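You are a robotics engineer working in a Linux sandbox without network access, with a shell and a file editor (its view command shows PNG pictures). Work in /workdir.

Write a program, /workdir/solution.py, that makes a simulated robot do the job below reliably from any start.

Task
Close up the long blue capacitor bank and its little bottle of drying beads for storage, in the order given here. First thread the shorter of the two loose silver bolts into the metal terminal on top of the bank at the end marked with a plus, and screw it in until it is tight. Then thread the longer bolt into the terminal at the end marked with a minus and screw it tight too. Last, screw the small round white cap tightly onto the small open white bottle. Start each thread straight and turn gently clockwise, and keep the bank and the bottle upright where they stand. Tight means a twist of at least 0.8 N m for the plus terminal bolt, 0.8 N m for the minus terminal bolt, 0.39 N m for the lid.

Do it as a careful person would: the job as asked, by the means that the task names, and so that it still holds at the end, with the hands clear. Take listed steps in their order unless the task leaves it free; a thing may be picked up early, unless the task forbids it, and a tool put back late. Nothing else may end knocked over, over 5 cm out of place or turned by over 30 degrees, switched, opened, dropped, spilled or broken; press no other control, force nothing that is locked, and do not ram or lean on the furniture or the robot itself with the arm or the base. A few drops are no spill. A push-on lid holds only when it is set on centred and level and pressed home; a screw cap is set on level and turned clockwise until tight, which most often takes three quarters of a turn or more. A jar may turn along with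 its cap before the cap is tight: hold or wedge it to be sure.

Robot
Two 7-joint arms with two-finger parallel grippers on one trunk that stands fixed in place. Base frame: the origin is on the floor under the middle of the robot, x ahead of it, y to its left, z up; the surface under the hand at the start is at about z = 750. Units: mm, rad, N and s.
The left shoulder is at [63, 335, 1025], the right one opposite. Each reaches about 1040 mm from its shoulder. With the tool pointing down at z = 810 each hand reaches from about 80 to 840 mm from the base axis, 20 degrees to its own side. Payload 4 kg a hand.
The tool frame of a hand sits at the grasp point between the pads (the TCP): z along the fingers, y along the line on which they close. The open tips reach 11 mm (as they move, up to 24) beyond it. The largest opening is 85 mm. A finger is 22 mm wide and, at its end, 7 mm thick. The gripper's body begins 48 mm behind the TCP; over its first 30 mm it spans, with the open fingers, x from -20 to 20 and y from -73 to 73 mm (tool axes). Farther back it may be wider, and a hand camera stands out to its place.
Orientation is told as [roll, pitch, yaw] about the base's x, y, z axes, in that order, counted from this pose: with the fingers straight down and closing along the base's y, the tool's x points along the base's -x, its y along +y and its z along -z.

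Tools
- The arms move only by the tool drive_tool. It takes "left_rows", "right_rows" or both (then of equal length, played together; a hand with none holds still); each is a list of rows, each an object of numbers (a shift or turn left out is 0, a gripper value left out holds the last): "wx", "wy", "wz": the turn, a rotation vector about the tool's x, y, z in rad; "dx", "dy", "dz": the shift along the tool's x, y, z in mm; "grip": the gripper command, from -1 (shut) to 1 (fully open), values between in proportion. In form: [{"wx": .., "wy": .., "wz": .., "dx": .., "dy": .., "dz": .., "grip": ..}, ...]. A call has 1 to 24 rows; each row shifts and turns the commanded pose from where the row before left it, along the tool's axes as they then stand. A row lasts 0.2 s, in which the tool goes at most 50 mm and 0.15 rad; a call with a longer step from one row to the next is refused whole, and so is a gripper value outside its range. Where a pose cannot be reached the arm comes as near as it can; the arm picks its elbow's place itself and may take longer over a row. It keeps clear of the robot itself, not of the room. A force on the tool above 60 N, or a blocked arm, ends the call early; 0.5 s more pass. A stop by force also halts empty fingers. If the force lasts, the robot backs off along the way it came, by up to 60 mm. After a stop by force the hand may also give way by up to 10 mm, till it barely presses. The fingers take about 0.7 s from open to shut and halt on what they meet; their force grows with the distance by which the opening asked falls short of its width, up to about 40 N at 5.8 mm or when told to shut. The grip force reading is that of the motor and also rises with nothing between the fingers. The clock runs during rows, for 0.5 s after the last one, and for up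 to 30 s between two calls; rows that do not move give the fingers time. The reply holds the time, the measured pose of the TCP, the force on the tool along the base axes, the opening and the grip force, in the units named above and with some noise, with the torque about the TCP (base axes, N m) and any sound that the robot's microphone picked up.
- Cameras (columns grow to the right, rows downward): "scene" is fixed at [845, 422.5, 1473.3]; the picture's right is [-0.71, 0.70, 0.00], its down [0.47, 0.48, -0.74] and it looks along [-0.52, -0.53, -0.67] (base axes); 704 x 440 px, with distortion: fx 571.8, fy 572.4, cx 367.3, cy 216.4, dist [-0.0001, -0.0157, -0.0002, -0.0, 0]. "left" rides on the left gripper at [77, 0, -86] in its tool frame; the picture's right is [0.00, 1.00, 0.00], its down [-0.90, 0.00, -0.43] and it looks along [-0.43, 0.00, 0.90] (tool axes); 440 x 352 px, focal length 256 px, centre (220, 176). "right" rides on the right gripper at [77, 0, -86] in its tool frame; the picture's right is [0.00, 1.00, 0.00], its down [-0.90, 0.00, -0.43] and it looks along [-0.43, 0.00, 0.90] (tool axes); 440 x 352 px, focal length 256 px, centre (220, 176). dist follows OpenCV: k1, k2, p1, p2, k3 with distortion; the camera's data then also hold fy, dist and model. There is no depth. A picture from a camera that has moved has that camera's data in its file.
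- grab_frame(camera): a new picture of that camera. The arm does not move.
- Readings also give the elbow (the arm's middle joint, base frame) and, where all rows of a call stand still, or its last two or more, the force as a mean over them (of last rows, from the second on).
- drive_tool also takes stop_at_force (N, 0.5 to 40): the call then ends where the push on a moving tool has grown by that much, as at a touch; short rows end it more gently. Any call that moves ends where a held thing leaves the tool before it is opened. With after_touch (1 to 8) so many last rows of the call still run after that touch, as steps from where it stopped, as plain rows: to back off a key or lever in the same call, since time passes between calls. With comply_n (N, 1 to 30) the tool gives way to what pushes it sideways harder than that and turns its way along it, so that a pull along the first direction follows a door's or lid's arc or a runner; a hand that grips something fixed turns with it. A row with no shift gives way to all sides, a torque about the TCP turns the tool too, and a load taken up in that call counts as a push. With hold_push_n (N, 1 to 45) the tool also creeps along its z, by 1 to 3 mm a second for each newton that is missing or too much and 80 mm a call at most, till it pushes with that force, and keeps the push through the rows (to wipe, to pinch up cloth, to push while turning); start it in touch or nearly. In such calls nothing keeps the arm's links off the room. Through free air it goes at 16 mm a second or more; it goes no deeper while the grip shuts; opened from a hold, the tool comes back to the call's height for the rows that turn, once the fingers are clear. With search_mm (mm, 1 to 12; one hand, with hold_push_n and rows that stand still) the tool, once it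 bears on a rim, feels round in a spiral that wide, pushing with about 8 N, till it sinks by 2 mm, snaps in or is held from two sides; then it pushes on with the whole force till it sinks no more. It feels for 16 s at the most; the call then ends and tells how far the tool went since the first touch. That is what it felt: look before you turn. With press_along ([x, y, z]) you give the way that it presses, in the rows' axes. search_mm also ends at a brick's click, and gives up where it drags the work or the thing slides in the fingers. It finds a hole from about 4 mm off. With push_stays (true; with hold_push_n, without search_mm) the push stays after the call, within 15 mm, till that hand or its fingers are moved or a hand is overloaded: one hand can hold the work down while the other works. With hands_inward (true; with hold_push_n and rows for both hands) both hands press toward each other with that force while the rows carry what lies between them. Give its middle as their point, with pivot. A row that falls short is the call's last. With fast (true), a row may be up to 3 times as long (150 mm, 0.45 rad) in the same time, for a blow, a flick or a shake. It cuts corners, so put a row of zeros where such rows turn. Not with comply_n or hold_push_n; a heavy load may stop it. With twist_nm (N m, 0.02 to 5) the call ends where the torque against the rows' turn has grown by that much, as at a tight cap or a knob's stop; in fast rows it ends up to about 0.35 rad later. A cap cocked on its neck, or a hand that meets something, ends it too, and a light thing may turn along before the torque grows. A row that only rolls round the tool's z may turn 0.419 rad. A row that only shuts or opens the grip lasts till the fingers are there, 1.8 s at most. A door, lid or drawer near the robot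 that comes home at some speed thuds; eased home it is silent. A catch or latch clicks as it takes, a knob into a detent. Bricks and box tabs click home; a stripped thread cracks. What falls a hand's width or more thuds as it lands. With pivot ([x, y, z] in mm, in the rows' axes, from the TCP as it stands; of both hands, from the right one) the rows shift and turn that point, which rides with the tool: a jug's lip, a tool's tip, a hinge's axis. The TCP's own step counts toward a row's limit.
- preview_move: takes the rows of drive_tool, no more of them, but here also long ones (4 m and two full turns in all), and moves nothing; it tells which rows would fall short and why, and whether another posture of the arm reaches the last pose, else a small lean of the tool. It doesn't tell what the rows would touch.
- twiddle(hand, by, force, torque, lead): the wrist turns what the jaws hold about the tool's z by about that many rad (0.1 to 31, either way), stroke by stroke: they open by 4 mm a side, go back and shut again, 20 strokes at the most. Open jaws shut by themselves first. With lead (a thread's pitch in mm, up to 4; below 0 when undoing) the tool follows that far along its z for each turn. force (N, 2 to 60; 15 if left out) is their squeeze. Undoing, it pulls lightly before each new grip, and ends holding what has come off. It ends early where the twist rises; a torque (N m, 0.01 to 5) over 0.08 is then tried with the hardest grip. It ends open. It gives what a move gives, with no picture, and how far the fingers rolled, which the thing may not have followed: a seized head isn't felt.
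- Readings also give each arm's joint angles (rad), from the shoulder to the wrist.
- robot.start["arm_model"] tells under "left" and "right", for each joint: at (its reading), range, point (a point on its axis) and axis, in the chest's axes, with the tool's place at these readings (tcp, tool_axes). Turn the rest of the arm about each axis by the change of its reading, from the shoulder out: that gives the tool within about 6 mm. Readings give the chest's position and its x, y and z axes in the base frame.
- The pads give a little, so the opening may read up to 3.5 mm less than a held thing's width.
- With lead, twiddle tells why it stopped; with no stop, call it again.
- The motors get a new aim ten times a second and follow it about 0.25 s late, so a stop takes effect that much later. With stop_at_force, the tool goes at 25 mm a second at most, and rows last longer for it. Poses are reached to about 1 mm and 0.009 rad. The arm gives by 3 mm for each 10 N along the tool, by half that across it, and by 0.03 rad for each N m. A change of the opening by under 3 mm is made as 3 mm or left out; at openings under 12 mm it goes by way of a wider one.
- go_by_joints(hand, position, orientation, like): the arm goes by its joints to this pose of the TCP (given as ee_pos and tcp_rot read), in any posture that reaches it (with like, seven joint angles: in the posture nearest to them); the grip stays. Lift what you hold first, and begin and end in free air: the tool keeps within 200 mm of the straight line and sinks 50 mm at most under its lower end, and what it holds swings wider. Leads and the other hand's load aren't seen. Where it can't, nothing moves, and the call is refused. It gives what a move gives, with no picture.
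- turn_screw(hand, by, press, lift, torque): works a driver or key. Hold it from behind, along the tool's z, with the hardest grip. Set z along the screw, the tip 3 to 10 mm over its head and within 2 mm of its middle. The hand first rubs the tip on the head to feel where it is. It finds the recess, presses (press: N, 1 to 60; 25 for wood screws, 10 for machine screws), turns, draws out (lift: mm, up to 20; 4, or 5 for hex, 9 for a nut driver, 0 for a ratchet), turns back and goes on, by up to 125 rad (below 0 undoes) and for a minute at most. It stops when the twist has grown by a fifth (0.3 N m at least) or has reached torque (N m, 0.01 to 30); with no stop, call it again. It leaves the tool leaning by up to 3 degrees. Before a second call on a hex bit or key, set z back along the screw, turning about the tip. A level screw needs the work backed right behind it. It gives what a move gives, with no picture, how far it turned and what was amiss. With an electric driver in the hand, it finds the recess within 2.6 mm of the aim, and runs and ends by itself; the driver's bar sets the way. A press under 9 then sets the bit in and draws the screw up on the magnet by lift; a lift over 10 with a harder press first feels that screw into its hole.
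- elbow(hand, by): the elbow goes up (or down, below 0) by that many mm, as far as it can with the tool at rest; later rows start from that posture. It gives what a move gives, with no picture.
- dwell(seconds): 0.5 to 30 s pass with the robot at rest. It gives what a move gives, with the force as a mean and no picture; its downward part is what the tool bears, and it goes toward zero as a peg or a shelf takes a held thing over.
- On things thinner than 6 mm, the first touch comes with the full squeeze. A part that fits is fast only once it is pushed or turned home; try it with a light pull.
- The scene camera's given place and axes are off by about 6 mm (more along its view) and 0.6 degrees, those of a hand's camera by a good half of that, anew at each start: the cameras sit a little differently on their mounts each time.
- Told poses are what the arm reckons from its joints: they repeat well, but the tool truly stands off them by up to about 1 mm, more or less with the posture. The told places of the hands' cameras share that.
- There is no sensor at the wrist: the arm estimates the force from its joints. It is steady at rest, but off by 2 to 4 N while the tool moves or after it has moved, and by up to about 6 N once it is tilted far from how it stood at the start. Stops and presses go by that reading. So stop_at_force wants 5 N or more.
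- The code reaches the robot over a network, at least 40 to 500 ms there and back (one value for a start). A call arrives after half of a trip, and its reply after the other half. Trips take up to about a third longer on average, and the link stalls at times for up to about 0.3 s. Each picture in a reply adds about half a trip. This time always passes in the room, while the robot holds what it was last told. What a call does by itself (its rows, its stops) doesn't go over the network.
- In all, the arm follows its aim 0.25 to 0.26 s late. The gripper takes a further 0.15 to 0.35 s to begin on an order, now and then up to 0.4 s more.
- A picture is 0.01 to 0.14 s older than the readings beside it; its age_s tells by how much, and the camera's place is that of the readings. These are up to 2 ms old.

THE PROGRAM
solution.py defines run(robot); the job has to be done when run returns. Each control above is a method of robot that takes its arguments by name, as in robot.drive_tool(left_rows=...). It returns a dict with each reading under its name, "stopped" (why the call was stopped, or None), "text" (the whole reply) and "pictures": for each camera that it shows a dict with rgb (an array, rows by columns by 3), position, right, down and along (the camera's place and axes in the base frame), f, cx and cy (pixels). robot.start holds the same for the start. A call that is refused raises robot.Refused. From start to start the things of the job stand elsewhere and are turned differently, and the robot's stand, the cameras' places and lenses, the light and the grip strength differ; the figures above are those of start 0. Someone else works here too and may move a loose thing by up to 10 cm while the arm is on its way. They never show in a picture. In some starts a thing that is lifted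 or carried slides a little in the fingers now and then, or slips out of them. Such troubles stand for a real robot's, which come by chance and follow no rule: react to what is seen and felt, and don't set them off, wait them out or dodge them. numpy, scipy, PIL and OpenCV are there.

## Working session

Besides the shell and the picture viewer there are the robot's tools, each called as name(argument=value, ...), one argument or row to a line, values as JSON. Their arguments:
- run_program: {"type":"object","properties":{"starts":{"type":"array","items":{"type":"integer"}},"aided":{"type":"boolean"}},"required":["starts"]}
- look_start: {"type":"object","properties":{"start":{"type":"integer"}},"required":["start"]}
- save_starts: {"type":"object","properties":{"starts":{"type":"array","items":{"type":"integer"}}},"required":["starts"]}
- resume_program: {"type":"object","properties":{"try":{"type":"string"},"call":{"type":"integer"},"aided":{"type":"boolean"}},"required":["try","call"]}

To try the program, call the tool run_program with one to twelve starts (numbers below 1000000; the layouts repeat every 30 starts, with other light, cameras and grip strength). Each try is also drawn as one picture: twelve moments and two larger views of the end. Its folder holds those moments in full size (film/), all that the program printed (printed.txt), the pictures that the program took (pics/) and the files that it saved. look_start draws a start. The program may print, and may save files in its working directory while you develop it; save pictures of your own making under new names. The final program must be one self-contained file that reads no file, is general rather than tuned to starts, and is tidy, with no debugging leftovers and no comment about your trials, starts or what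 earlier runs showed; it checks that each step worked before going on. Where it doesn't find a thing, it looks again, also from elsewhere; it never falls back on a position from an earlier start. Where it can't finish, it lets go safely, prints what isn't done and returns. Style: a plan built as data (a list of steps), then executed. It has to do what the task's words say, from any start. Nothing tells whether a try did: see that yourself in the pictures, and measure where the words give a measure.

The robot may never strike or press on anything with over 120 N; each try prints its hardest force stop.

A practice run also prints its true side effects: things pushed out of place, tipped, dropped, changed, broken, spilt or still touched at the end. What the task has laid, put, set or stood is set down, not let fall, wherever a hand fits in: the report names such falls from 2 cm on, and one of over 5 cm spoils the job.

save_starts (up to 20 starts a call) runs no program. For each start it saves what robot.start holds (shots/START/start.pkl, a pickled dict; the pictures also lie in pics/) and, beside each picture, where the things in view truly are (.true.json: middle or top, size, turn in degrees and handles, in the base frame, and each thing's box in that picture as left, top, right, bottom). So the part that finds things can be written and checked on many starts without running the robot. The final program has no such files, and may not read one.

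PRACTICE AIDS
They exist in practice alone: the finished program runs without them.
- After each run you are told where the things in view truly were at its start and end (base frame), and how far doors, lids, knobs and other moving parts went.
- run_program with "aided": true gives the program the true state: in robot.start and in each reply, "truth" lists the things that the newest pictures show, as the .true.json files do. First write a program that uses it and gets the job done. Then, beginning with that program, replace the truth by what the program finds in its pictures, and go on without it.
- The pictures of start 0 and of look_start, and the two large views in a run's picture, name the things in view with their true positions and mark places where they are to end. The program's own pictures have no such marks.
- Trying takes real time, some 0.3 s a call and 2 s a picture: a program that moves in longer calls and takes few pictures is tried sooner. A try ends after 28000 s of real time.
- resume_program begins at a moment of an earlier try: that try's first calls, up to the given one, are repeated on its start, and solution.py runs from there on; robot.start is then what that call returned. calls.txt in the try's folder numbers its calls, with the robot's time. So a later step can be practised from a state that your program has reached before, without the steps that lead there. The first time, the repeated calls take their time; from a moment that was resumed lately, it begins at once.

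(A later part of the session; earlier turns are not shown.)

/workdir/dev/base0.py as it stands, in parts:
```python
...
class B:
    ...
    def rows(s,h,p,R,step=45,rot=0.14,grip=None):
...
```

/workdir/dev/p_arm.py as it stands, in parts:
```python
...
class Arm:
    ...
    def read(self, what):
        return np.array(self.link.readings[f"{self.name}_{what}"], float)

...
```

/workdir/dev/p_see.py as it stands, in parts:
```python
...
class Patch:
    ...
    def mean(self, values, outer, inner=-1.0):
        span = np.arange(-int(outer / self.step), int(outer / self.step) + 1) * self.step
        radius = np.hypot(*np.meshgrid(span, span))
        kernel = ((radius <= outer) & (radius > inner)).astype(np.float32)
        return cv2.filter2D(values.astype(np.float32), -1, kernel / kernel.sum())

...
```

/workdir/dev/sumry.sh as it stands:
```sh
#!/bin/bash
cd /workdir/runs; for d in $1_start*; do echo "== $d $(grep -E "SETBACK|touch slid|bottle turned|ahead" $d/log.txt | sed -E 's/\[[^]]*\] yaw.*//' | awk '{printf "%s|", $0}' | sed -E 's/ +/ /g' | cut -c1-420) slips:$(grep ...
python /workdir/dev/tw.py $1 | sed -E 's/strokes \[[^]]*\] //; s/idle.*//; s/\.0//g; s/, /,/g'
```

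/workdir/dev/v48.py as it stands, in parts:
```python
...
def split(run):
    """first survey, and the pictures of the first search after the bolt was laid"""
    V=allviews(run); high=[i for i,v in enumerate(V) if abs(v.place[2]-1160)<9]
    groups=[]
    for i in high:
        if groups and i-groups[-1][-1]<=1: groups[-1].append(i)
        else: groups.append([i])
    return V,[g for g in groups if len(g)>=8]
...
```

run_program(
  starts=[313,329,301,307,322,304,310,316,319,325,328,311],
  aided=true,
)

```text
start 313: the program ran to its end; ended at 1434 s after 664 calls; force stops 0; side effects: none; picture: runs/055_start313/film.png
truly, at the start (base frame, mm): supercapacitor bank middle [501.0, -180.0, 821.0], turned -1.0 degrees; silica gel bottle middle [306.0, 13.0, 782.0], turned -57.0 degrees; plus terminal bolt middle [380.0, -280.0, 776.0], turned 90.0 degrees; insulating tape middle [620.0, 50.0, 759.0], turned 90.0 degrees; plus terminal nut middle [380.0, -280.0, 765.0], turned to 90.0 degrees (shut 0.0, open 7862.0); plus terminal washer middle [380.0, -280.0, 758.0], slid to -0.2 (shut 0.0, open 27.0); nine-volt battery middle [718.0, 65.0, 774.0], turned 75.0 degrees; nine-volt battery middle [730.0, 15.0, 774.0], turned 100.0 degrees; lid middle [370.0, 20.0, 756.0], turned 90.0 degrees; minus terminal bolt middle [380.0, -120.0, 784.0], turned 90.0 degrees; round battery middle [715.0, 141.0, 757.0], turned 78.0 degrees; steel parts dish middle [650.0, 245.0, 771.0], turned 90.0 degrees; minus terminal nut middle [380.0, -120.0, 765.0], turned to 90.0 degrees (shut 0.0, open 12470.0); round battery middle [750.0, 141.0, 757.0], turned 98.0 degrees; minus terminal washer middle [380.0, -120.0, 758.0], slid to -0.2 (shut 0.0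, open 43.0); test lamp middle [850.0, 50.0, 771.0], turned 82.0 degrees
truly, at the end (base frame, mm): supercapacitor bank middle [501.0, -179.0, 821.0], turned -2.0 degrees; silica gel bottle middle [307.0, 17.0, 782.0], turned -68.0 degrees; black box lid middle [626.0, -684.0, 813.0], turned 105.0 degrees; pen pot middle [595.0, 470.0, 799.0], turned 90.0 degrees; black storage box middle [626.0, -684.0, 789.0], turned 105.0 degrees; disc case lid middle [628.0, -690.0, 760.0], turned to -0.0 degrees (shut 0.0, open 175.0); clear disc case middle [628.0, -690.0, 754.0], turned 105.0 degrees; black test probe middle [728.0, -493.0, 756.0], turned 57.0 degrees; black probe lead middle [772.0, -543.0, 754.0]; shrink-wrapped pack of blank discs middle [714.0, -820.0, 782.0], turned 90.0 degrees; black probe-end clip lever middle [758.0, -431.0, 761.0], turned to 3.1 degrees (shut 0.0, open 38.0); yellow duster middle [752.0, 437.0, 751.0], its own corners [[855.0, 337.0, 751.0], [854.0, 534.0, 751.0], [656.0, 534.0, 751.0], [657.0, 337.0, 752.0]], 100% lying open; black probe-end clip middle [759.0, -428.0, 755.0], turned -101.0 degrees; disc spindle middle [714.0, -820.0, 804.0], turned 90.0 degrees
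truly, parts that move: plus terminal nut turns from 0 (shut) to 7862 (open) degrees: 90 at the start, 90 to 90 on the way, 90 at the end; plus terminal washer slides from 0 (shut) to 27 (open) mm: -0.2 at the start, -0.2 to 0 on the way, -0.1 at the end; minus terminal nut turns from 0 (shut) to 12470 (open) degrees: 90 at the start, 90 to 90 on the way, 90 at the end; minus terminal washer slides from 0 (shut) to 43 (open) mm: -0.2 at the start, -0.2 to 0 on the way, -0.1 at the end; disc case lid turns from 0 (shut) to 175 (open) degrees: -0 at the start, -0 to -0 on the way, -0 at the end; red probe-end clip lever turns from 0 (shut) to 38 (open) degrees: 3.4 at the start, 3.4 to 3.4 on the way, 3.4 at the end; black probe-end clip lever turns from 0 (shut) to 38 (open) degrees: 3.1 at the start, 3.1 to 3.1 on the way, 3.1 at the end; multimeter range dial turns from 0 (shut) to 180 (open) degrees: 54 at the start, 54 to 54 on the way, 54 at the end
Both bolts and the cap are screwed on.

start 329: the program ran to its end; ended at 2234 s after 857 calls; force stops 0; side effects: none; picture: runs/055_start329/film.png
truly, at the start (base frame, mm): supercapacitor bank middle [503.0, -189.0, 821.0], turned -77.0 degrees; silica gel bottle middle [306.0, 142.0, 782.0], turned 15.0 degrees; plus terminal bolt middle [380.0, -230.0, 776.0], turned 90.0 degrees; plus terminal nut middle [380.0, -230.0, 765.0], turned to 90.0 degrees (shut 0.0, open 7862.0); plus terminal washer middle [380.0, -230.0, 758.0], slid to -0.2 (shut 0.0, open 27.0); minus terminal bolt middle [380.0, -70.0, 784.0], turned 90.0 degrees; minus terminal nut middle [380.0, -70.0, 765.0], turned to 90.0 degrees (shut 0.0, open 12470.0); minus terminal washer middle [380.0, -70.0, 758.0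], slid to -0.2 (shut 0.0, open 43.0); lid middle [370.0, 70.0, 756.0], turned 90.0 degrees
truly, at the end (base frame, mm): supercapacitor bank middle [502.0, -190.0, 821.0], turned -79.0 degrees; silica gel bottle middle [306.0, 144.0, 782.0], turned 9.0 degrees; minus terminal bolt middle [536.0, -354.0, 919.0], turned 100.0 degrees; minus terminal nut middle [536.0, -354.0, 900.0], turned to 90.0 degrees (shut 0.0, open 12470.0); black box lid middle [626.0, -634.0, 813.0], turned 105.0 degrees; minus spring washer middle [536.0, -354.0, 896.0], slid to 0.3 (shut 0.0, open 44.0); minus terminal washer middle [536.0, -354.0, 894.0], slid to -0.1 (shut 0.0, open 43.0); black storage box middle [626.0, -634.0, 789.0], turned 105.0 degrees; disc case lid middle [628.0, -640.0, 760.0], turned to -0.0 degrees (shut 0.0, open 175.0); clear disc case middle [628.0, -640.0, 754.0], turned 105.0 degrees; black test probe middle [728.0, -443.0, 756.0], turned 57.0 degrees; black probe lead middle [772.0, -493.0, 754.0]
truly, parts that move: plus terminal nut turns from 0 (shut) to 7862 (open) degrees: 90 at the start, 90 to 90 on the way, 90 at the end; plus terminal washer slides from 0 (shut) to 27 (open) mm: -0.2 at the start, -0.2 to 0.1 on the way, -0.1 at the end; minus terminal nut turns from 0 (shut) to 12470 (open) degrees: 90 at the start, 90 to 90 on the way, 90 at the end; minus terminal washer slides from 0 (shut) to 43 (open) mm: -0.2 at the start, -0.2 to -0 on the way, -0.1 at the end; disc case lid turns from 0 (shut) to 175 (open) degrees: -0 at the start, -0 to -0 on the way, -0 at the end; red probe-end clip lever turns from 0 (shut) to 38 (open) degrees: 3.4 at the start, 3.4 to 3.4 on the way, 3.4 at the end; multimeter hold button slides from 0 (shut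) to 2 (open) mm: -0 at the start, -0 to -0 on the way, -0 at the end; black probe-end clip lever turns from 0 (shut) to 38 (open) degrees: 3.1 at the start, 3.1 to 3.1 on the way, 3.1 at the end
Could not thread the short bolt into the plus terminal: the right hand was stopped in row 9 (right hand): the held thing left the tool; the commanded pose is now the measured one.
Could not stand the short bolt up if it lies: the short bolt slipped from the fingers.
Both bolts and the cap are screwed on.

start 301: the program ran to its end; ended at 1431 s after 676 calls; force stops 0; side effects: none; picture: runs/055_start301/film.png
truly, at the start (base frame, mm): supercapacitor bank middle [457.0, -52.0, 821.0], turned 93.0 degrees; silica gel bottle middle [455.0, 327.0, 782.0], turned 66.0 degrees; plus terminal bolt middle [380.0, -130.0, 776.0], turned 90.0 degrees; plus terminal nut middle [380.0, -130.0, 765.0], turned to 90.0 degrees (shut 0.0, open 7862.0); plus terminal washer middle [380.0, -130.0, 758.0], slid to -0.2 (shut 0.0, open 27.0); minus terminal bolt middle [380.0, 30.0, 784.0], turned 90.0 degrees; minus terminal nut middle [380.0, 30.0, 765.0], turned to 90.0 degrees (shut 0.0, open 12470.0); minus terminal washer middle [380.0, 30.0, 758.0], slid to -0.2 (shut 0.0, open 43.0); lid middle [370.0, 170.0, 756.0], turned 90.0 degrees
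truly, at the end (base frame, mm): supercapacitor bank middle [457.0, -52.0, 821.0], turned 93.0 degrees; silica gel bottle middle [449.0, 334.0, 782.0], turned 70.0 degrees; black box lid middle [626.0, -534.0, 813.0], turned 105.0 degrees; black storage box middle [626.0, -534.0, 789.0], turned 105.0 degrees; disc case lid middle [628.0, -540.0, 760.0], turned to -0.0 degrees (shut 0.0, open 175.0); lid middle [449.0, 334.0, 812.0], turned -176.0 degrees; clear disc case middle [628.0, -540.0, 754.0], turned 105.0 degrees; steel parts dish middle [650.0, 395.0, 771.0], turned 90.0 degrees
truly, parts that move: plus terminal nut turns from 0 (shut) to 7862 (open) degrees: 90 at the start, 90 to 90 on the way, 90 at the end; plus terminal washer slides from 0 (shut) to 27 (open) mm: -0.2 at the start, -0.2 to -0 on the way, -0.1 at the end; minus terminal nut turns from 0 (shut) to 12470 (open) degrees: 90 at the start, 90 to 90 on the way, 90 at the end; minus terminal washer slides from 0 (shut) to 43 (open) mm: -0.2 at the start, -0.2 to -0 on the way, -0.1 at the end; disc case lid turns from 0 (shut) to 175 (open) degrees: -0 at the start, -0 to -0 on the way, -0 at the end; black probe-end clip lever turns from 0 (shut) to 38 (open) degrees: 3.1 at the start, 3.1 to 3.1 on the way, 3.1 at the end; red probe-end clip lever turns from 0 (shut) to 38 (open) degrees: 3.4 at the start, 3.4 to 3.4 on the way, 3.4 at the end; multimeter range dial turns from 0 (shut) to 180 (open) degrees: 54 at the start, 54 to 54 on the way, 54 at the end
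Could not take hold of the bottle: the cap is not where it was.
Both bolts and the cap are screwed on.

start 307: the program ran to its end; ended at 1620 s after 684 calls; force stops 0; side effects: none; picture: runs/055_start307/film.png
truly, at the start (base frame, mm): supercapacitor bank middle [513.0, -166.0, 821.0], turned -176.0 degrees; silica gel bottle middle [303.0, 324.0, 782.0], turned 157.0 degrees; minus terminal bolt middle [380.0, -70.0, 784.0], turned 90.0 degrees; plus terminal bolt middle [380.0, -230.0, 776.0], turned 90.0 degrees; minus terminal nut middle [380.0, -70.0, 765.0], turned to 90.0 degrees (shut 0.0, open 12470.0); plus terminal washer middle [380.0, -230.0, 758.0], slid to -0.2 (shut 0.0, open 27.0); minus terminal washer middle [380.0, -70.0, 758.0], slid to -0.2 (shut 0.0, open 43.0); lid middle [370.0, 70.0, 756.0], turned 90.0 degrees; steel parts dish middle [650.0, 295.0, 771.0], turned 90.0 degrees; insulating tape middle [620.0, 100.0, 759.0], turned 90.0 degrees
truly, at the end (base frame, mm): supercapacitor bank middle [512.0, -166.0, 821.0], turned -177.0 degrees; silica gel bottle middle [305.0, 324.0, 782.0], turned 140.0 degrees; black box lid middle [626.0, -634.0, 813.0], turned 105.0 degrees; pen pot middle [595.0, 520.0, 799.0], turned 90.0 degrees; disc case lid middle [628.0, -640.0, 760.0], turned to -0.0 degrees (shut 0.0, open 175.0); clear disc case middle [628.0, -640.0, 754.0], turned 105.0 degrees; lid middle [305.0, 324.0, 812.0], turned -111.0 degrees; black test probe middle [728.0, -443.0, 756.0], turned 57.0 degrees; yellow duster middle [752.0, 487.0, 751.0], its own corners [[855.0, 387.0, 751.0], [854.0, 584.0, 751.0], [656.0, 584.0, 751.0], [657.0, 387.0, 752.0]], 100% lying open; black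 probe lead middle [772.0, -493.0, 754.0]; steel parts dish middle [650.0, 295.0, 771.0], turned 90.0 degrees
truly, parts that move: minus terminal nut turns from 0 (shut) to 12470 (open) degrees: 90 at the start, 90 to 90 on the way, 90 at the end; plus terminal washer slides from 0 (shut) to 27 (open) mm: -0.2 at the start, -0.2 to -0 on the way, -0.1 at the end; minus terminal washer slides from 0 (shut) to 43 (open) mm: -0.2 at the start, -0.2 to 0 on the way, -0.1 at the end; disc case lid turns from 0 (shut) to 175 (open) degrees: -0 at the start, -0 to -0 on the way, -0 at the end; multimeter range dial turns from 0 (shut) to 180 (open) degrees: 54 at the start, 54 to 54 on the way, 54 at the end; plus terminal nut turns from 0 (shut) to 7862 (open) degrees: 90 at the start, 90 to 90 on the way, 90 at the end; red probe-end clip lever turns from 0 (shut) to 38 (open) degrees: 3.4 at the start, 3.4 to 3.4 on the way, 3.4 at the end; minus spring washer slides from 0 (shut) to 44 (open) mm: 0.3 at the start, 0.3 to 0.3 on the way, 0.3 at the end
Both bolts and the cap are screwed on.

start 322: the program ran to its end; ended at 1392 s after 584 calls; force stops 0; side effects: none; picture: runs/055_start322/film.png
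truly, at the start (base frame, mm): supercapacitor bank middle [402.0, -132.0, 821.0], turned -95.0 degrees; silica gel bottle middle [399.0, 238.0, 782.0], turned 130.0 degrees; plus terminal bolt middle [330.0, -180.0, 776.0], turned 90.0 degrees; minus terminal bolt middle [330.0, -20.0, 784.0], turned 90.0 degrees; plus terminal washer middle [330.0, -180.0, 758.0], slid to -0.2 (shut 0.0, open 27.0); minus terminal nut middle [330.0, -20.0, 765.0], turned to 90.0 degrees (shut 0.0, open 12470.0); minus terminal washer middle [330.0, -20.0, 758.0], slid to -0.2 (shut 0.0, open 43.0); lid middle [320.0, 120.0, 756.0], turned 90.0 degrees; insulating tape middle [570.0, 150.0, 759.0], turned 90.0 degrees
truly, at the end (base frame, mm): supercapacitor bank middle [400.0, -133.0, 821.0], turned -96.0 degrees; silica gel bottle middle [398.0, 239.0, 782.0], turned 132.0 degrees; black box lid middle [576.0, -584.0, 813.0], turned 105.0 degrees; black storage box middle [576.0, -584.0, 789.0], turned 105.0 degrees; disc case lid middle [578.0, -590.0, 760.0], turned to -0.0 degrees (shut 0.0, open 175.0); clear disc case middle [578.0, -590.0, 754.0], turned 105.0 degrees; minus terminal bolt middle [382.0, -299.0, 919.0], turned 136.0 degrees; blank disc middle [664.0, -720.0, 811.0], turned -150.0 degrees; blank disc middle [664.0, -720.0, 809.0], turned 170.0 degrees; blank disc middle [664.0, -720.0, 807.0], turned 90.0 degrees; minus terminal nut middle [382.0, -299.0, 900.0], turned to 90.0 degrees (shut 0.0, open 12470.0); minus terminal washer middle [382.0, -299.0, 894.0], slid to -0.1 (shut 0.0, open 43.0); shrink-wrapped pack of blank discs middle [664.0, -720.0, 782.0], turned 90.0 degrees; offcut of white wire middle [645.0, -768.0, 778.0]; disc spindle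 middle [664.0, -720.0, 804.0], turned 90.0 degrees; red test probe middle [723.0, -452.0, 758.0], turned 89.0 degrees
truly, parts that move: plus terminal washer slides from 0 (shut) to 27 (open) mm: -0.2 at the start, -0.2 to 0 on the way, -0.1 at the end; minus terminal nut turns from 0 (shut) to 12470 (open) degrees: 90 at the start, 90 to 90 on the way, 90 at the end; minus terminal washer slides from 0 (shut) to 43 (open) mm: -0.2 at the start, -0.2 to 0 on the way, -0.1 at the end; disc case lid turns from 0 (shut) to 175 (open) degrees: -0 at the start, -0 to -0 on the way, -0 at the end; black probe-end clip lever turns from 0 (shut) to 38 (open) degrees: 3.1 at the start, 3.1 to 3.1 on the way, 3.1 at the end; red probe-end clip lever turns from 0 (shut) to 38 (open) degrees: 3.4 at the start, 3.4 to 3.4 on the way, 3.4 at the end; multimeter range dial turns from 0 (shut) to 180 (open) degrees: 54 at the start, 54 to 54 on the way, 54 at the end; multimeter hold button slides from 0 (shut) to 2 (open) mm: -0 at the start, -0 to -0 on the way, -0 at the end
Both bolts and the cap are screwed on.

start 304: the program ran to its end; ended at 1380 s after 608 calls; force stops 0; side effects: none; picture: runs/055_start304/film.png
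truly, at the start (base frame, mm): supercapacitor bank middle [546.0, -119.0, 821.0], turned -111.0 degrees; silica gel bottle middle [299.0, 257.0, 782.0], turned -110.0 degrees; minus terminal bolt middle [380.0, -20.0, 784.0], turned 90.0 degrees; plus terminal bolt middle [380.0, -180.0, 776.0], turned 90.0 degrees; plus terminal nut middle [380.0, -180.0, 765.0], turned to 90.0 degrees (shut 0.0, open 7862.0); minus terminal nut middle [380.0, -20.0, 765.0], turned to 90.0 degrees (shut 0.0, open 12470.0); plus terminal washer middle [380.0, -180.0, 758.0], slid to -0.2 (shut 0.0, open 27.0); minus terminal washer middle [380.0, -20.0, 758.0], slid to -0.2 (shut 0.0, open 43.0); lid middle [370.0, 120.0, 756.0], turned 90.0 degrees; insulating tape middle [620.0, 150.0, 759.0], turned 90.0 degrees
truly, at the end (base frame, mm): supercapacitor bank middle [546.0, -120.0, 821.0], turned -111.0 degrees; silica gel bottle middle [298.0, 258.0, 782.0], turned -121.0 degrees; black box lid middle [626.0, -584.0, 813.0], turned 105.0 degrees; black storage box middle [626.0, -584.0, 789.0], turned 105.0 degrees; disc case lid middle [628.0, -590.0, 760.0], turned to -0.0 degrees (shut 0.0, open 175.0); minus terminal bolt middle [485.0, -276.0, 919.0], turned 158.0 degrees; clear disc case middle [628.0, -590.0, 754.0], turned 105.0 degrees; minus terminal nut middle [485.0, -276.0, 900.0], turned to 90.0 degrees (shut 0.0, open 12470.0); minus terminal washer middle [485.0, -276.0, 894.0], slid to -0.1 (shut 0.0, open 43.0); blank disc middle [714.0, -720.0, 811.0], turned -150.0 degrees; blank disc middle [714.0, -720.0, 809.0], turned 170.0 degrees; blank disc middle [714.0, -720.0, 808.0], turned 130.0 degrees; blank disc middle [714.0, -720.0, 807.0], turned 90.0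 degrees; shrink-wrapped pack of blank discs middle [714.0, -720.0, 782.0], turned 90.0 degrees; offcut of white wire middle [695.0, -768.0, 778.0]; disc spindle middle [714.0, -720.0, 804.0], turned 90.0 degrees
truly, parts that move: plus terminal nut turns from 0 (shut) to 7862 (open) degrees: 90 at the start, 90 to 90 on the way, 90 at the end; minus terminal nut turns from 0 (shut) to 12470 (open) degrees: 90 at the start, 90 to 90 on the way, 90 at the end; plus terminal washer slides from 0 (shut) to 27 (open) mm: -0.2 at the start, -0.2 to 0 on the way, -0.1 at the end; minus terminal washer slides from 0 (shut) to 43 (open) mm: -0.2 at the start, -0.2 to 0 on the way, -0.1 at the end; disc case lid turns from 0 (shut) to 175 (open) degrees: -0 at the start, -0 to -0 on the way, -0 at the end; black probe-end clip lever turns from 0 (shut) to 38 (open) degrees: 3.1 at the start, 3.1 to 3.1 on the way, 3.1 at the end; red probe-end clip lever turns from 0 (shut) to 38 (open) degrees: 3.4 at the start, 3.4 to 3.4 on the way, 3.4 at the end; multimeter range dial turns from 0 (shut) to 180 (open) degrees: 54 at the start, 54 to 54 on the way, 54 at the end
Both bolts and the cap are screwed on.

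start 310: the program ran to its end; ended at 1272 s after 587 calls; force stops 0; side effects: none; picture: runs/055_start310/film.png
truly, at the start (base frame, mm): supercapacitor bank middle [579.0, -163.0, 821.0], turned 116.0 degrees; silica gel bottle middle [457.0, 418.0, 782.0], turned 28.0 degrees; minus terminal bolt middle [430.0, -20.0, 784.0], turned 90.0 degrees; plus terminal bolt middle [430.0, -180.0, 776.0], turned 90.0 degrees; minus terminal nut middle [430.0, -20.0, 765.0], turned to 90.0 degrees (shut 0.0, open 12470.0); minus terminal washer middle [430.0, -20.0, 758.0], slid to -0.2 (shut 0.0, open 43.0); plus terminal nut middle [430.0, -180.0, 765.0], turned to 90.0 degrees (shut 0.0, open 7862.0); plus terminal washer middle [430.0, -180.0, 758.0], slid to -0.2 (shut 0.0, open 27.0); lid middle [420.0, 120.0, 756.0], turned 90.0 degrees
truly, at the end (base frame, mm): supercapacitor bank middle [578.0, -163.0, 821.0], turned 115.0 degrees; silica gel bottle middle [457.0, 419.0, 782.0], turned 27.0 degrees; lid middle [457.0, 419.0, 812.0], turned -131.0 degrees; black box lid middle [676.0, -584.0, 813.0], turned 105.0 degrees; black storage box middle [676.0, -584.0, 789.0], turned 105.0 degrees; plus terminal bolt middle [645.0, -307.0, 911.0], turned -143.0 degrees; disc case lid middle [678.0, -590.0, 760.0], turned to -0.0 degrees (shut 0.0, open 175.0); plus terminal nut middle [645.0, -307.0, 900.0], turned to 90.0 degrees (shut 0.0, open 7862.0); plus terminal washer middle [645.0, -307.0, 894.0], slid to -0.0 (shut 0.0, open 27.0); clear disc case middle [678.0, -590.0, 754.0], turned 105.0 degrees; steel parts dish middle [700.0, 345.0, 771.0], turned 90.0 degrees
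truly, parts that move: minus terminal nut turns from 0 (shut) to 12470 (open) degrees: 90 at the start, 90 to 90 on the way, 90 at the end; minus terminal washer slides from 0 (shut) to 43 (open) mm: -0.2 at the start, -0.2 to -0 on the way, -0 at the end; plus terminal nut turns from 0 (shut) to 7862 (open) degrees: 90 at the start, 90 to 90 on the way, 90 at the end; plus terminal washer slides from 0 (shut) to 27 (open) mm: -0.2 at the start, -0.2 to 0 on the way, -0 at the end; disc case lid turns from 0 (shut) to 175 (open) degrees: -0 at the start, -0 to -0 on the way, -0 at the end; black probe-end clip lever turns from 0 (shut) to 38 (open) degrees: 3.1 at the start, 3.1 to 3.1 on the way, 3.1 at the end; multimeter range dial turns from 0 (shut) to 180 (open) degrees: 54 at the start, 54 to 54 on the way, 54 at the end; minus spring washer slides from 0 (shut) to 44 (open) mm: 0.3 at the start, 0.3 to 0.3 on the way, 0.3 at the end
Both bolts and the cap are screwed on.

start 316: the program ran to its end; ended at 1363 s after 607 calls; force stops 0; side effects: none; picture: runs/055_start316/film.png
truly, at the start (base frame, mm): supercapacitor bank middle [589.0, -72.0, 821.0], turned -87.0 degrees; silica gel bottle middle [461.0, 497.0, 782.0], turned -72.0 degrees; plus terminal bolt middle [380.0, -130.0, 776.0], turned 90.0 degrees; minus terminal bolt middle [380.0, 30.0, 784.0], turned 90.0 degrees; plus terminal nut middle [380.0, -130.0, 765.0], turned to 90.0 degrees (shut 0.0, open 7862.0); plus terminal washer middle [380.0, -130.0, 758.0], slid to -0.2 (shut 0.0, open 27.0); minus terminal nut middle [380.0, 30.0, 765.0], turned to 90.0 degrees (shut 0.0, open 12470.0); minus terminal washer middle [380.0, 30.0, 758.0], slid to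 -0.2 (shut 0.0, open 43.0); lid middle [370.0, 170.0, 756.0], turned 90.0 degrees; insulating tape middle [620.0, 200.0, 759.0], turned 90.0 degrees; steel parts dish middle [650.0, 395.0, 771.0], turned 90.0 degrees; nine-volt battery middle [718.0, 215.0, 774.0], turned 75.0 degrees; round battery middle [715.0, 290.0, 757.0], turned 78.0 degrees
truly, at the end (base frame, mm): supercapacitor bank middle [588.0, -71.0, 821.0], turned -88.0 degrees; silica gel bottle middle [462.0, 495.0, 782.0], turned -87.0 degrees; lid middle [462.0, 495.0, 812.0], turned -139.0 degrees; black box lid middle [626.0, -534.0, 813.0], turned 105.0 degrees; pen pot middle [595.0, 620.0, 799.0], turned 90.0 degrees; black storage box middle [626.0, -534.0, 789.0], turned 105.0 degrees; disc case lid middle [628.0, -540.0, 760.0], turned to -0.0 degrees (shut 0.0, open 175.0); clear disc case middle [628.0, -540.0, 754.0], turned 105.0 degrees; steel parts dish middle [650.0, 395.0, 771.0], turned 90.0 degrees; minus terminal bolt middle [595.0, -238.0, 919.0], turned 153.0 degrees; minus terminal nut middle [595.0, -238.0, 900.0], turned to 90.0 degrees (shut 0.0, open 12470.0); minus terminal washer middle [595.0, -238.0, 894.0], slid to -0.1 (shut 0.0, open 43.0); yellow duster middle [752.0, 587.0, 751.0], its own corners [[855.0, 487.0, 751.0], [854.0, 684.0, 751.0], [656.0, 684.0, 751.0], [657.0, 487.0, 752.0]], 100% lying open
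truly, parts that move: plus terminal nut turns from 0 (shut) to 7862 (open) degrees: 90 at the start, 90 to 90 on the way, 90 at the end; plus terminal washer slides from 0 (shut) to 27 (open) mm: -0.2 at the start, -0.2 to 0 on the way, -0.1 at the end; minus terminal nut turns from 0 (shut) to 12470 (open) degrees: 90 at the start, 90 to 90 on the way, 90 at the end; minus terminal washer slides from 0 (shut) to 43 (open) mm: -0.2 at the start, -0.2 to 0 on the way, -0.1 at the end; disc case lid turns from 0 (shut) to 175 (open) degrees: -0 at the start, -0 to -0 on the way, -0 at the end; multimeter range dial turns from 0 (shut) to 180 (open) degrees: 54 at the start, 54 to 54 on the way, 54 at the end; minus spring washer slides from 0 (shut) to 44 (open) mm: 0.3 at the start, 0.3 to 0.3 on the way, 0.3 at the end; multimeter hold button slides from 0 (shut) to 2 (open) mm: -0 at the start, -0 to -0 on the way, -0 at the end
Both bolts and the cap are screwed on.

start 319: the program ran to its end; ended at 1300 s after 591 calls; force stops 0; side effects: none; picture: runs/055_start319/film.png
truly, at the start (base frame, mm): supercapacitor bank middle [638.0, -70.0, 821.0], turned -94.0 degrees; silica gel bottle middle [502.0, 380.0, 782.0], turned -71.0 degrees; plus terminal bolt middle [430.0, -130.0, 776.0], turned 90.0 degrees; minus terminal bolt middle [430.0, 30.0, 784.0], turned 90.0 degrees; plus terminal nut middle [430.0, -130.0, 765.0], turned to 90.0 degrees (shut 0.0, open 7862.0); lid middle [420.0, 170.0, 756.0], turned 90.0 degrees; plus terminal washer middle [430.0, -130.0, 758.0], slid to -0.2 (shut 0.0, open 27.0); minus terminal nut middle [430.0, 30.0, 765.0], turned to 90.0 degrees (shut 0.0, open 12470.0); minus terminal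 washer middle [430.0, 30.0, 758.0], slid to -0.2 (shut 0.0, open 43.0)
truly, at the end (base frame, mm): supercapacitor bank middle [638.0, -70.0, 821.0], turned -94.0 degrees; silica gel bottle middle [501.0, 380.0, 782.0], turned -66.0 degrees; black box lid middle [676.0, -534.0, 813.0], turned 105.0 degrees; pen pot middle [645.0, 620.0, 799.0], turned 90.0 degrees; lid middle [501.0, 380.0, 812.0], turned -133.0 degrees; black storage box middle [676.0, -534.0, 789.0], turned 105.0 degrees; disc case lid middle [678.0, -540.0, 760.0], turned to -0.0 degrees (shut 0.0, open 175.0); clear disc case middle [678.0, -540.0, 754.0], turned 105.0 degrees; minus terminal bolt middle [626.0, -236.0, 919.0], turned 153.0 degrees; minus terminal nut middle [626.0, -236.0, 900.0], turned to 90.0 degrees (shut 0.0, open 12470.0); minus spring washer middle [626.0, -236.0, 896.0], slid to 0.3 (shut 0.0, open 44.0); minus terminal washer middle [626.0, -236.0, 894.0], slid to -0.0 (shut 0.0, open 43.0); steel parts dish middle [700.0, 395.0, 771.0], turned 90.0 degrees; yellow duster middle [802.0, 587.0, 751.0], its own corners [[905.0, 487.0, 751.0], [904.0, 684.0, 751.0], [706.0, 684.0, 751.0], [707.0, 487.0, 752.0]], 100% lying open
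truly, parts that move: plus terminal nut turns from 0 (shut) to 7862 (open) degrees: 90 at the start, 90 to 90 on the way, 90 at the end; plus terminal washer slides from 0 (shut) to 27 (open) mm: -0.2 at the start, -0.2 to 0 on the way, -0.1 at the end; minus terminal nut turns from 0 (shut) to 12470 (open) degrees: 90 at the start, 90 to 90 on the way, 90 at the end; minus terminal washer slides from 0 (shut) to 43 (open) mm: -0.2 at the start, -0.2 to 0 on the way, -0 at the end; disc case lid turns from 0 (shut) to 175 (open) degrees: -0 at the start, -0 to -0 on the way, -0 at the end; black probe-end clip lever turns from 0 (shut) to 38 (open) degrees: 3.1 at the start, 3.1 to 3.1 on the way, 3.1 at the end; minus spring washer slides from 0 (shut) to 44 (open) mm: 0.3 at the start, 0.3 to 0.3 on the way, 0.3 at the end; multimeter range dial turns from 0 (shut) to 180 (open) degrees: 54 at the start, 54 to 54 on the way, 54 at the end
Both bolts and the cap are screwed on.

start 325: the program ran to its end; ended at 1272 s after 593 calls; force stops 0; side effects: none; picture: runs/055_start325/film.png
truly, at the start (base frame, mm): supercapacitor bank middle [477.0, -152.0, 821.0], turned -91.0 degrees; silica gel bottle middle [309.0, 406.0, 782.0], turned -63.0 degrees; steel parts dish middle [600.0, 345.0, 771.0], turned 90.0 degrees; minus terminal bolt middle [330.0, -20.0, 784.0], turned 90.0 degrees; plus terminal bolt middle [330.0, -180.0, 776.0], turned 90.0 degrees; insulating tape middle [570.0, 150.0, 759.0], turned 90.0 degrees; pen pot middle [545.0, 570.0, 799.0], turned 90.0 degrees; round battery middle [665.0, 240.0, 757.0], turned 78.0 degrees; plus terminal washer middle [330.0, -180.0, 758.0], slid to -0.2 (shut 0.0, open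 27.0); nine-volt battery middle [668.0, 165.0, 774.0], turned 75.0 degrees; minus terminal washer middle [330.0, -20.0, 758.0], slid to -0.2 (shut 0.0, open 43.0); round battery middle [700.0, 240.0, 757.0], turned 98.0 degrees; lid middle [320.0, 120.0, 756.0], turned 90.0 degrees; nine-volt battery middle [680.0, 115.0, 774.0], turned 100.0 degrees
truly, at the end (base frame, mm): supercapacitor bank middle [476.0, -153.0, 821.0], turned -91.0 degrees; silica gel bottle middle [310.0, 407.0, 782.0], turned -76.0 degrees; black box lid middle [576.0, -584.0, 813.0], turned 105.0 degrees; pen pot middle [545.0, 570.0, 799.0], turned 90.0 degrees; minus terminal bolt middle [473.0, -320.0, 919.0], turned 143.0 degrees; minus terminal nut middle [473.0, -320.0, 900.0], turned to 90.0 degrees (shut 0.0, open 12470.0); minus terminal washer middle [473.0, -320.0, 894.0], slid to -0.1 (shut 0.0, open 43.0); disc case lid middle [578.0, -590.0, 760.0], turned to -0.0 degrees (shut 0.0, open 175.0); clear disc case middle [578.0, -590.0, 754.0], turned 105.0 degrees; lid middle [310.0, 407.0, 812.0], turned -132.0 degrees; yellow duster middle [702.0, 537.0, 751.0], its own corners [[805.0, 437.0, 751.0], [804.0, 634.0, 751.0], [606.0, 634.0, 751.0], [607.0, 437.0, 752.0]], 100% lying open; steel parts dish middle [600.0, 345.0, 771.0], turned 90.0 degrees; red test probe middle [722.0, -453.0, 758.0], turned 89.0 degrees; black test probe middle [678.0, -393.0, 756.0], turned 57.0 degrees; black probe lead middle [722.0, -443.0, 754.0]
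truly, parts that move: plus terminal washer slides from 0 (shut) to 27 (open) mm: -0.2 at the start, -0.2 to 0 on the way, -0.1 at the end; minus terminal washer slides from 0 (shut) to 43 (open) mm: -0.2 at the start, -0.2 to -0 on the way, -0.1 at the end; disc case lid turns from 0 (shut) to 175 (open) degrees: -0 at the start, -0 to -0 on the way, -0 at the end; power strip switch turns from -11 (shut) to 11 (open) degrees: -11 at the start, -11 to -11 on the way, -11 at the end; minus terminal nut turns from 0 (shut) to 12470 (open) degrees: 90 at the start, 90 to 90 on the way, 90 at the end; plus terminal nut turns from 0 (shut) to 7862 (open) degrees: 90 at the start, 90 to 90 on the way, 90 at the end; black probe-end clip lever turns from 0 (shut) to 38 (open) degrees: 3.1 at the start, 3.1 to 3.1 on the way, 3.1 at the end; multimeter range dial turns from 0 (shut) to 180 (open) degrees: 54 at the start, 54 to 54 on the way, 54 at the end
Both bolts and the cap are screwed on.

start 328: the program ran to its end; ended at 2806 s after 1247 calls; force stops 0; side effects: none; picture: runs/055_start328/film.png
truly, at the start (base frame, mm): supercapacitor bank middle [581.0, -121.0, 821.0], turned 106.0 degrees; silica gel bottle middle [348.0, 330.0, 782.0], turned 153.0 degrees; plus terminal bolt middle [380.0, -180.0, 776.0], turned 90.0 degrees; minus terminal bolt middle [380.0, -20.0, 784.0], turned 90.0 degrees; plus terminal washer middle [380.0, -180.0, 758.0], slid to -0.2 (shut 0.0, open 27.0); minus terminal nut middle [380.0, -20.0, 765.0], turned to 90.0 degrees (shut 0.0, open 12470.0); minus terminal washer middle [380.0, -20.0, 758.0], slid to -0.2 (shut 0.0, open 43.0); lid middle [370.0, 120.0, 756.0], turned 90.0 degrees
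truly, at the end (base frame, mm): supercapacitor bank middle [581.0, -121.0, 821.0], turned 106.0 degrees; silica gel bottle middle [349.0, 331.0, 782.0], turned 153.0 degrees; black box lid middle [626.0, -584.0, 813.0], turned 105.0 degrees; pen pot middle [595.0, 570.0, 799.0], turned 90.0 degrees; black storage box middle [626.0, -584.0, 789.0], turned 105.0 degrees; disc case lid middle [628.0, -590.0, 760.0], turned to -0.0 degrees (shut 0.0, open 175.0); clear disc case middle [628.0, -590.0, 754.0], turned 105.0 degrees; blank disc middle [713.0, -721.0, 811.0], turned -150.0 degrees; blank disc middle [713.0, -720.0, 809.0], turned 170.0 degrees; blank disc middle [713.0, -720.0, 807.0], turned 90.0 degrees; plus terminal bolt middle [624.0, -274.0, 911.0], turned 174.0 degrees; lid middle [349.0, 331.0, 812.0], turned -130.0 degrees; plus terminal nut middle [624.0, -274.0, 900.0], turned to 90.0 degrees (shut 0.0, open 7862.0); plus terminal washer middle [624.0, -274.0, 894.0], slid to -0.1 (shut 0.0, open 27.0); shrink-wrapped pack of blank discs middle [714.0, -721.0, 782.0], turned 90.0 degrees; disc spindle middle [714.0, -721.0, 804.0], turned 90.0 degrees
truly, parts that move: plus terminal washer slides from 0 (shut) to 27 (open) mm: -0.2 at the start, -0.2 to 0 on the way, -0.1 at the end; minus terminal nut turns from 0 (shut) to 12470 (open) degrees: 90 at the start, 90 to 90 on the way, 90 at the end; minus terminal washer slides from 0 (shut) to 43 (open) mm: -0.2 at the start, -0.2 to 0.1 on the way, -0.1 at the end; disc case lid turns from 0 (shut) to 175 (open) degrees: -0 at the start, -0 to -0 on the way, -0 at the end; plus terminal nut turns from 0 (shut) to 7862 (open) degrees: 90 at the start, 90 to 90 on the way, 90 at the end; black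 probe-end clip lever turns from 0 (shut) to 38 (open) degrees: 3.1 at the start, 3.1 to 3.1 on the way, 3.1 at the end; red probe-end clip lever turns from 0 (shut) to 38 (open) degrees: 3.4 at the start, 3.4 to 3.4 on the way, 3.4 at the end; multimeter range dial turns from 0 (shut) to 180 (open) degrees: 54 at the start, 54 to 54 on the way, 54 at the end
Could not thread the long bolt into the minus terminal: the right hand was stopped in row 7 (right hand): the held thing left the tool; the commanded pose is now the measured one.
Could not stand the long bolt up if it lies: the right hand was stopped in row 5 (right hand): the held thing left the tool; the commanded pose is now the measured one.
Could not stand the long bolt up if it lies: the left hand was stopped in row 9 (left hand): the held thing left the tool; the commanded pose is now the measured one.
Could not stand the long bolt up if it lies: the left hand was stopped in row 3 (left hand): the held thing left the tool; the commanded pose is now the measured one.
Could not find the long bolt: the long bolt is not to be seen.
The long bolt is as tight as both hands can turn it, but they felt only 0.75 N m.
Both bolts and the cap are screwed on.

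start 311: the program ran to its end; ended at 1249 s after 593 calls; force stops 0; side effects: none; picture: runs/055_start311/film.png
truly, at the start (base frame, mm): supercapacitor bank middle [606.0, -148.0, 821.0], turned 126.0 degrees; silica gel bottle middle [433.0, 247.0, 782.0], turned -162.0 degrees; lid middle [420.0, 120.0, 756.0], turned 90.0 degrees; minus terminal bolt middle [430.0, -20.0, 784.0], turned 90.0 degrees; minus terminal nut middle [430.0, -20.0, 765.0], turned to 90.0 degrees (shut 0.0, open 12470.0); minus terminal washer middle [430.0, -20.0, 758.0], slid to -0.2 (shut 0.0, open 43.0); plus terminal bolt middle [430.0, -180.0, 776.0], turned 90.0 degrees; insulating tape middle [670.0, 150.0, 759.0], turned 90.0 degrees; plus terminal washer middle [430.0, -180.0, 758.0], slid to -0.2 (shut 0.0, open 27.0)
truly, at the end (base frame, mm): supercapacitor bank middle [605.0, -148.0, 821.0], turned 126.0 degrees; silica gel bottle middle [434.0, 247.0, 782.0], turned -165.0 degrees; black box lid middle [676.0, -584.0, 813.0], turned 105.0 degrees; black storage box middle [676.0, -584.0, 789.0], turned 105.0 degrees; disc case lid middle [678.0, -590.0, 760.0], turned to -0.0 degrees (shut 0.0, open 175.0); clear disc case middle [678.0, -590.0, 754.0], turned 105.0 degrees; plus terminal bolt middle [698.0, -277.0, 911.0], turned -167.0 degrees; plus terminal nut middle [698.0, -277.0, 900.0], turned to 90.0 degrees (shut 0.0, open 7862.0); plus terminal washer middle [698.0, -277.0, 894.0], slid to -0.1 (shut 0.0, open 27.0); shrink-wrapped pack of blank discs middle [764.0, -721.0, 782.0], turned 90.0 degrees; lid middle [434.0, 247.0, 811.0], turned -166.0 degrees; disc spindle middle [764.0, -721.0, 804.0], turned 90.0 degrees
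truly, parts that move: minus terminal nut turns from 0 (shut) to 12470 (open) degrees: 90 at the start, 90 to 90 on the way, 90 at the end; minus terminal washer slides from 0 (shut) to 43 (open) mm: -0.2 at the start, -0.2 to -0 on the way, -0.1 at the end; plus terminal washer slides from 0 (shut) to 27 (open) mm: -0.2 at the start, -0.2 to 0 on the way, -0.1 at the end; disc case lid turns from 0 (shut) to 175 (open) degrees: -0 at the start, -0 to -0 on the way, -0 at the end; plus terminal nut turns from 0 (shut) to 7862 (open) degrees: 90 at the start, 90 to 90 on the way, 90 at the end; black probe-end clip lever turns from 0 (shut) to 38 (open) degrees: 3.1 at the start, 3.1 to 3.1 on the way, 3.1 at the end; multimeter hold button slides from 0 (shut) to 2 (open) mm: -0 at the start, -0 to -0 on the way, -0 at the end; multimeter range dial turns from 0 (shut) to 180 (open) degrees: 54 at the start, 54 to 54 on the way, 54 at the end
Both bolts and the cap are screwed on.
```

```bash
cd /workdir/dev; ./sumry.sh 055 | cut -c1-330; cat tw.py
```

```text
== 055_start301  touch slid 0.2 | touch slid 13.1 |SETBACK the cap is not where it was| bottle turned -21.0 [-176.0, 70.0]| slips:0
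== 055_start304  touch slid 0.0 | touch slid -0.5 | touch slid -0.1 | bottle turned 18.0 [178.0, -121.0]| slips:0
== 055_start307  touch slid -0.6 | touch slid 0.2 | bottle turned -15.0 [-111.0, 140.0]| slips:0
== 055_start310  touch slid -0.0 | touch slid 0.0 | touch slid 0.0 | bottle turned 2.64 [-131.0, 27.0]| slips:0
== 055_start311  touch slid -0.2 | touch slid 0.0 | bottle turned 4.67 [-166.0, -165.0]| slips:0
== 055_start313  touch slid -0.1 | touch slid 0.3 | touch slid 4.3 | touch slid -0.2 | bottle turned -48.0 [135.0, -68.0]| slips:0
== 055_start316  touch slid 0.0 | touch slid -0.0 | bottle turned -18.0 [-139.0, -87.0]| slips:0
== 055_start319  touch slid -0.1 | touch slid -0.3 | bottle turned -18.0 [-133.0, -66.0]| slips:0
== 055_start322  touch slid 0.4 | touch slid 3.5 | bottle turned -18.0 [177.0, 132.0]| slips:0
== 055_start325  touch slid -0.7 | touch slid -0.3 | bottle turned -21.0 [-133.0, -77.0]| slips:0
== 055_start328  touch slid 0.1 |SETBACK the right hand was stopped in row 7 (right hand): the held thing left the tool; the commanded pose is now the measured one|SETBACK the right hand was stopped in row 5 (right hand): the held thing left the tool; the commanded pose is now the measured one|SETBACK the left hand was stopped i
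== 055_start329 SETBACK the right hand was stopped in row 9 (right hand): the held thing left the tool; the commanded pose is now the measured one|SETBACK the short bolt slipped from the fingers| touch slid -1.4 | touch slid 0.0 | bottle turned 7.67 [155.0, 9.0]| slips:2
301 s r 102 [-90,26.36,90] grip 30 gain [12,13,13] peaks [0.81,0.99,0.85] 
301 l l 276 [90,26.36,90] grip 29.9 gain [12,12,12] peaks [0.93,0.74,0.7] 
304 s l 300 [90,26.36,90] grip 43.2 gain [13,15,15] peaks [0.9,0.96,0.75] 
304 l l 336 [90,26.36,90] grip 42.2 gain [11,13] peaks [0.91,1.37] 
307 s l 294 [90,26.36,90] grip 34.1 gain [9,10,10,10,10] peaks [0.81,0.78,0.78,0.65,0.67] 
307 l l 258 [90,26.36,90] grip 33.6 gain [11,12,12,12,12] peaks [0.81,0.83,0.63,0.71,0.56] 
310 s l 6 [90,26.36,90] grip 41.6 gain [15,16] peaks [1.15,1.38] 
310 l l 276 [90,26.36,90] grip 41.7 gain [16,17,17] peaks [1.17,1.24,1.3] 
311 s l 6 [90,14.32,90] grip 38.3 gain [6,11,11,11] peaks [0.41,0.95,0.7,0.92] 
311 l l 276 [90,26.36,90] grip 38 gain [11,11,11] peaks [0.94,0.83,0.77] 
313 s l 264 [90,26.36,90] grip 37.1 gain [10,11,11] peaks [0.66,1.24,1] 
313 l l 294 [90,26.36,90] grip 37.1 gain [11,11,11,11,11] peaks [0.89,0.75,0.81,0.63,0.79] 
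316 s r 12 [-90,26.36,90] grip 32.1 gain [13,13,13] peaks [0.78,0.9,0.75] 
316 l l 6 [90,26.36,90] grip 31.8 gain [11,12,12] peaks [1.1,0.96,0.81] 
319 s r 18 [-90,26.36,90] grip 38 gain [12,14,14] peaks [0.88,1,1.12] 
319 l l 336 [90,26.36,90] grip 37.1 gain [13,15,16] peaks [0.94,1.21,1.33] 
322 s l 276 [90,26.36,90] grip 30 gain [10,11,11] peaks [0.85,0.9,0.84] 
322 l r 90 [-90,26.36,84.27] grip 29.7 gain [12,12,12] peaks [0.97,1,0.84] 
325 s l 276 [90,26.36,90] grip 39.8 gain [12,13,13] peaks [0.75,0.9,0.81] 
325 l l 336 [90,26.36,90] grip 40.1 gain [12,13,13] peaks [0.81,11,1] 
328 s l 354 [90,26.36,90] grip 29.9 gain [11,11,11,11,12] peaks [0.71,0.85,0.78,0.76,0.71] 
328 l l 270 [90,26.36,90] grip 29.6 gain [10,10,10,11,11,11,11,11,11,11,11] peaks [0.75,0.63,0.75,0.52,0.56,0.46,0.47,0.47,0.49,0.51,0.62] 
329 s l 276 [90,26.36,90] grip 34.3 gain [10,11,11,11,11] peaks [0.66,0.86,0.72,0.87,0.92] 
329 l l 348 [90,26.36,90] grip 34.8 gain [12,12,12,13,13,12] peaks [0.54,0.56,0.7,0.87,0.78,0.65] 
import re,sys,glob,numpy as np
nan=np.nan
for d in sorted(glob.glob(f'/workdir/runs/{sys.argv[1]}_start*')):
    L=open(d+'/log.txt').read().split('STEP')
    for i,b in enumerate(L):
        if 'tighten the' in b.split('\n')[0]:
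            k=0 if 'short' in b.split('\n')[0] else 1
            rows=[(eval(m[0]),float(m[1]),eval(m[2]),eval(m[3])) for m in re.findall(r'twists (\[.*?\]) peak (\S+) (\[.*?\]) (\[.*?\])',b)]
            if not rows: continue
            strokes=[eval(x.replace(' ',',').replace('[,','[').replace(',,',',').replace(',,',',').replace(',,',',').replace('[,','['))[k] for x in re.findall(r'stroke tw \S+ (\[.*?\])',L[i-1])]
            st=re.search(r'stance (\S+) (\S+) (\S+) (\[.*?\])',b)
            y0=rows[0][3][k]-rows[0][3][2]
            print(d[-3:],'sl'[k],st[2][0],st[3],eval(st[4]),'grip',rows[1][2][0],'strokes',strokes[-5:],'gain',[float((y0-(r[3][k]-r[3][2])+180)%360-180) for r in rows[1:]],'peaks',[r[1] for r in rows[1:]],'idle sd',round(np.std(rows[0][0]),2))
```

```bash
cd /workdir/dev; grep -l twiddle *.py; ls -lt e*.py | head -12; cat e50.py | head -70
```

```text
e11.py
e3.py
e4.py
e7.py
-rw-r--r-- 1 agent agent 1246 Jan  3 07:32 e48.py
-rw-r--r-- 1 agent agent 2042 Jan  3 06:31 e50.py
-rw-r--r-- 1 agent agent 1075 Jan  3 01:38 e44.py
-rw-r--r-- 1 agent agent 1080 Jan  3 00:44 e43.py
-rw-r--r-- 1 agent agent 1417 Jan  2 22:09 e42.py
-rw-r--r-- 1 agent agent 2636 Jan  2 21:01 e41.py
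-rw-r--r-- 1 agent agent 1564 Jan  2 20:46 e40.py
-rw-r--r-- 1 agent agent  172 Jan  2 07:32 ed.py
-rw-r--r-- 1 agent agent 1125 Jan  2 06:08 e33.py
-rw-r--r-- 1 agent agent  756 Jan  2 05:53 e32.py
-rw-r--r-- 1 agent agent  893 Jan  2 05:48 e31.py
-rw-r--r-- 1 agent agent 2461 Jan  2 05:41 e30.py

def twist_probe(self, centres, hold):
    st_=self.stance[0]; holder,turner=st_.holder,st_.turner
    angles={arm:arm.angle for arm in centres}; idle={a:0.0 for a in centres}
    def back(offset=0.0):
        self.link.drive({arm:[grip_row(hold.opening),{},{}] for arm in centres})
        self.link.drive({arm:arm.rows_about(c,wrap(arm.angle-angles[arm])+(offset if arm is turner else 0))+[{}] for arm,c in centres.items()})
    def steps(n):
        R=[]
        for _ in range(n):
            self.link.drive({arm:arm.rows_about(c,0.04,step=0.021)+[{}]*3 for arm,c in centres.items()})
            R.append([a.twist(centres[a])-idle[a] for a in (holder,turner)]+[holder.opening,turner.opening])
        return np.array(R)
    def yaw():
        y=yaws(self,turner); return y[0]-y[2]
    def take():
        for arm in centres: arm.take('washer',28)
    n=int(hold.swing/0.04); R=steps(n); idle={holder:R[:,0].mean(),turner:R[:,1].mean()}; y0=yaw()
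    speed=[('slow',0.02),('slow',0.02),('mid',0.06),('mid',0.06),('quick',0.14),('quick',0.14)]
    phase=[('off',0.05),('off',-0.05),('off',0.1),('off',-0.1)]
    order=[('off',0.0)]*3+(speed+phase if int(self.places['plus'][0]*10)%2 else phase+speed)+[('fast',0.24)]*2
    for kind,x in order:
        back(x if kind=='off' else 0.0); take()
        if kind=='off':
            R=steps(n); say('   h',R[:,0],'t',R[:,1],'oh',R[:,2],'ot',R[:,3]); p=peak(R[:,:2].sum(1))
        else:
            self.link.drive({arm:arm.rows_about(c,hold.swing,step=x)+[{}] for arm,c in centres.items()},**({'fast':True} if kind=='fast' else {})); p=0.0
        say('PROBE',kind,x,float((y0-yaw()+180)%360-180),float(p),float(turner.read('grasp_force')),yaws(self,turner)[2],extra(self.link.readings))
    back()
    return 1.0
Job.twist_washer=twist_probe
def run(robot):
    job=Job(robot); hook(job,robot)
    job.survey(); job.find_cap(); job.calibrate('left'); job.calibrate('right'); truth_places(job)
    for f in (job.pick_bolt,job.start_bolt,job.run_down,job.tighten_bolt): f('short bolt','plus')
```

```bash
cd /workdir/dev; cat > tw2.py <<'E'
import re,sys,glob,numpy as np,collections
nan=np.nan
G=collections.defaultdict(list); F=[]
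for d in sorted(glob.glob('/workdir/runs/0[345]*_start*')):
    try: L=open(d+'/log.txt').read().split('STEP')
    except: continue
    for i,b in enumerate(L):
        if 'tighten the' in b.split('\n')[0]:
            k=0 if 'short' in b.split('\n')[0] else 1
            try: rows=[(eval(m[0]),float(m[1]),eval(m[2]),eval(m[3])) for m in re.findall(r'twists (\[.*?\]) peak (\S+) (\[.*?\]) (\[.*?\])',b)]
            except: continue
            if len(rows)<2 or len(rows[0][0])!=11: continue
            y0=rows[0][3][k]-rows[0][3][2]
            gs=[float((y0-(r[3][k]-r[3][2])+180)%360-180) for r in rows[1:]]
            F.append((d[-12:],rows[1][2][0],max(gs)))
            if len(rows[1][0])==11 and gs[0]==gs[0]: G[gs[0]].append(rows[1][0])
np.set_printoptions(linewidth=200,precision=2,suppress=True)
for g in sorted(G): print(g,len(G[g]),np.mean(G[g],0))
a=np.array([f[1:] for f in F if f[2]==f[2] and f[2]<30]); print(len(a), collections.Counter(a[:,1].astype(int)).most_common())
for lo,hi in [(20,31),(31,35),(35,39),(39,50)]:
    m=(a[:,0]>=lo)&(a[:,0]<hi); print(lo,hi,m.sum(),a[m,1].mean(),a[m,1].std(),a[m,1].min())
E
python tw2.py
```

```text
9.0 2 [0.49 0.62 0.74 0.64 0.59 0.83 0.73 0.67 0.74 0.73 0.69]
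10.0 15 [0.22 0.4  0.45 0.62 0.62 0.51 0.45 0.54 0.57 0.63 0.75]
11.0 23 [0.25 0.36 0.49 0.62 0.6  0.67 0.63 0.65 0.68 0.68 0.7 ]
12.0 30 [0.29 0.42 0.55 0.62 0.72 0.75 0.76 0.77 0.77 0.67 0.68]
13.0 10 [0.29 0.4  0.6  0.69 0.87 0.9  0.91 0.82 0.83 0.75 0.83]
14.0 7 [0.15 0.34 0.44 0.54 0.66 0.79 0.81 0.91 0.94 1.04 0.95]
15.0 2 [0.4  0.58 0.59 0.78 1.04 0.91 1.04 0.9  0.83 1.09 1.03]
16.0 2 [0.26 0.45 0.62 0.74 0.84 0.91 1.12 1.19 1.05 1.17 0.93]
94 [(np.int64(12), 36), (np.int64(13), 17), (np.int64(11), 15), (np.int64(14), 7), (np.int64(16), 7), (np.int64(15), 7), (np.int64(10), 3), (np.int64(9), 1), (np.int64(17), 1)]
20 31 14 11.857142857142858 0.5150787536377127 11.0
31 35 31 12.03225806451613 1.1495825600777716 9.0
35 39 25 12.12 1.1070682002478438 11.0
39 50 24 14.458333333333334 1.5805897281992214 10.0
```

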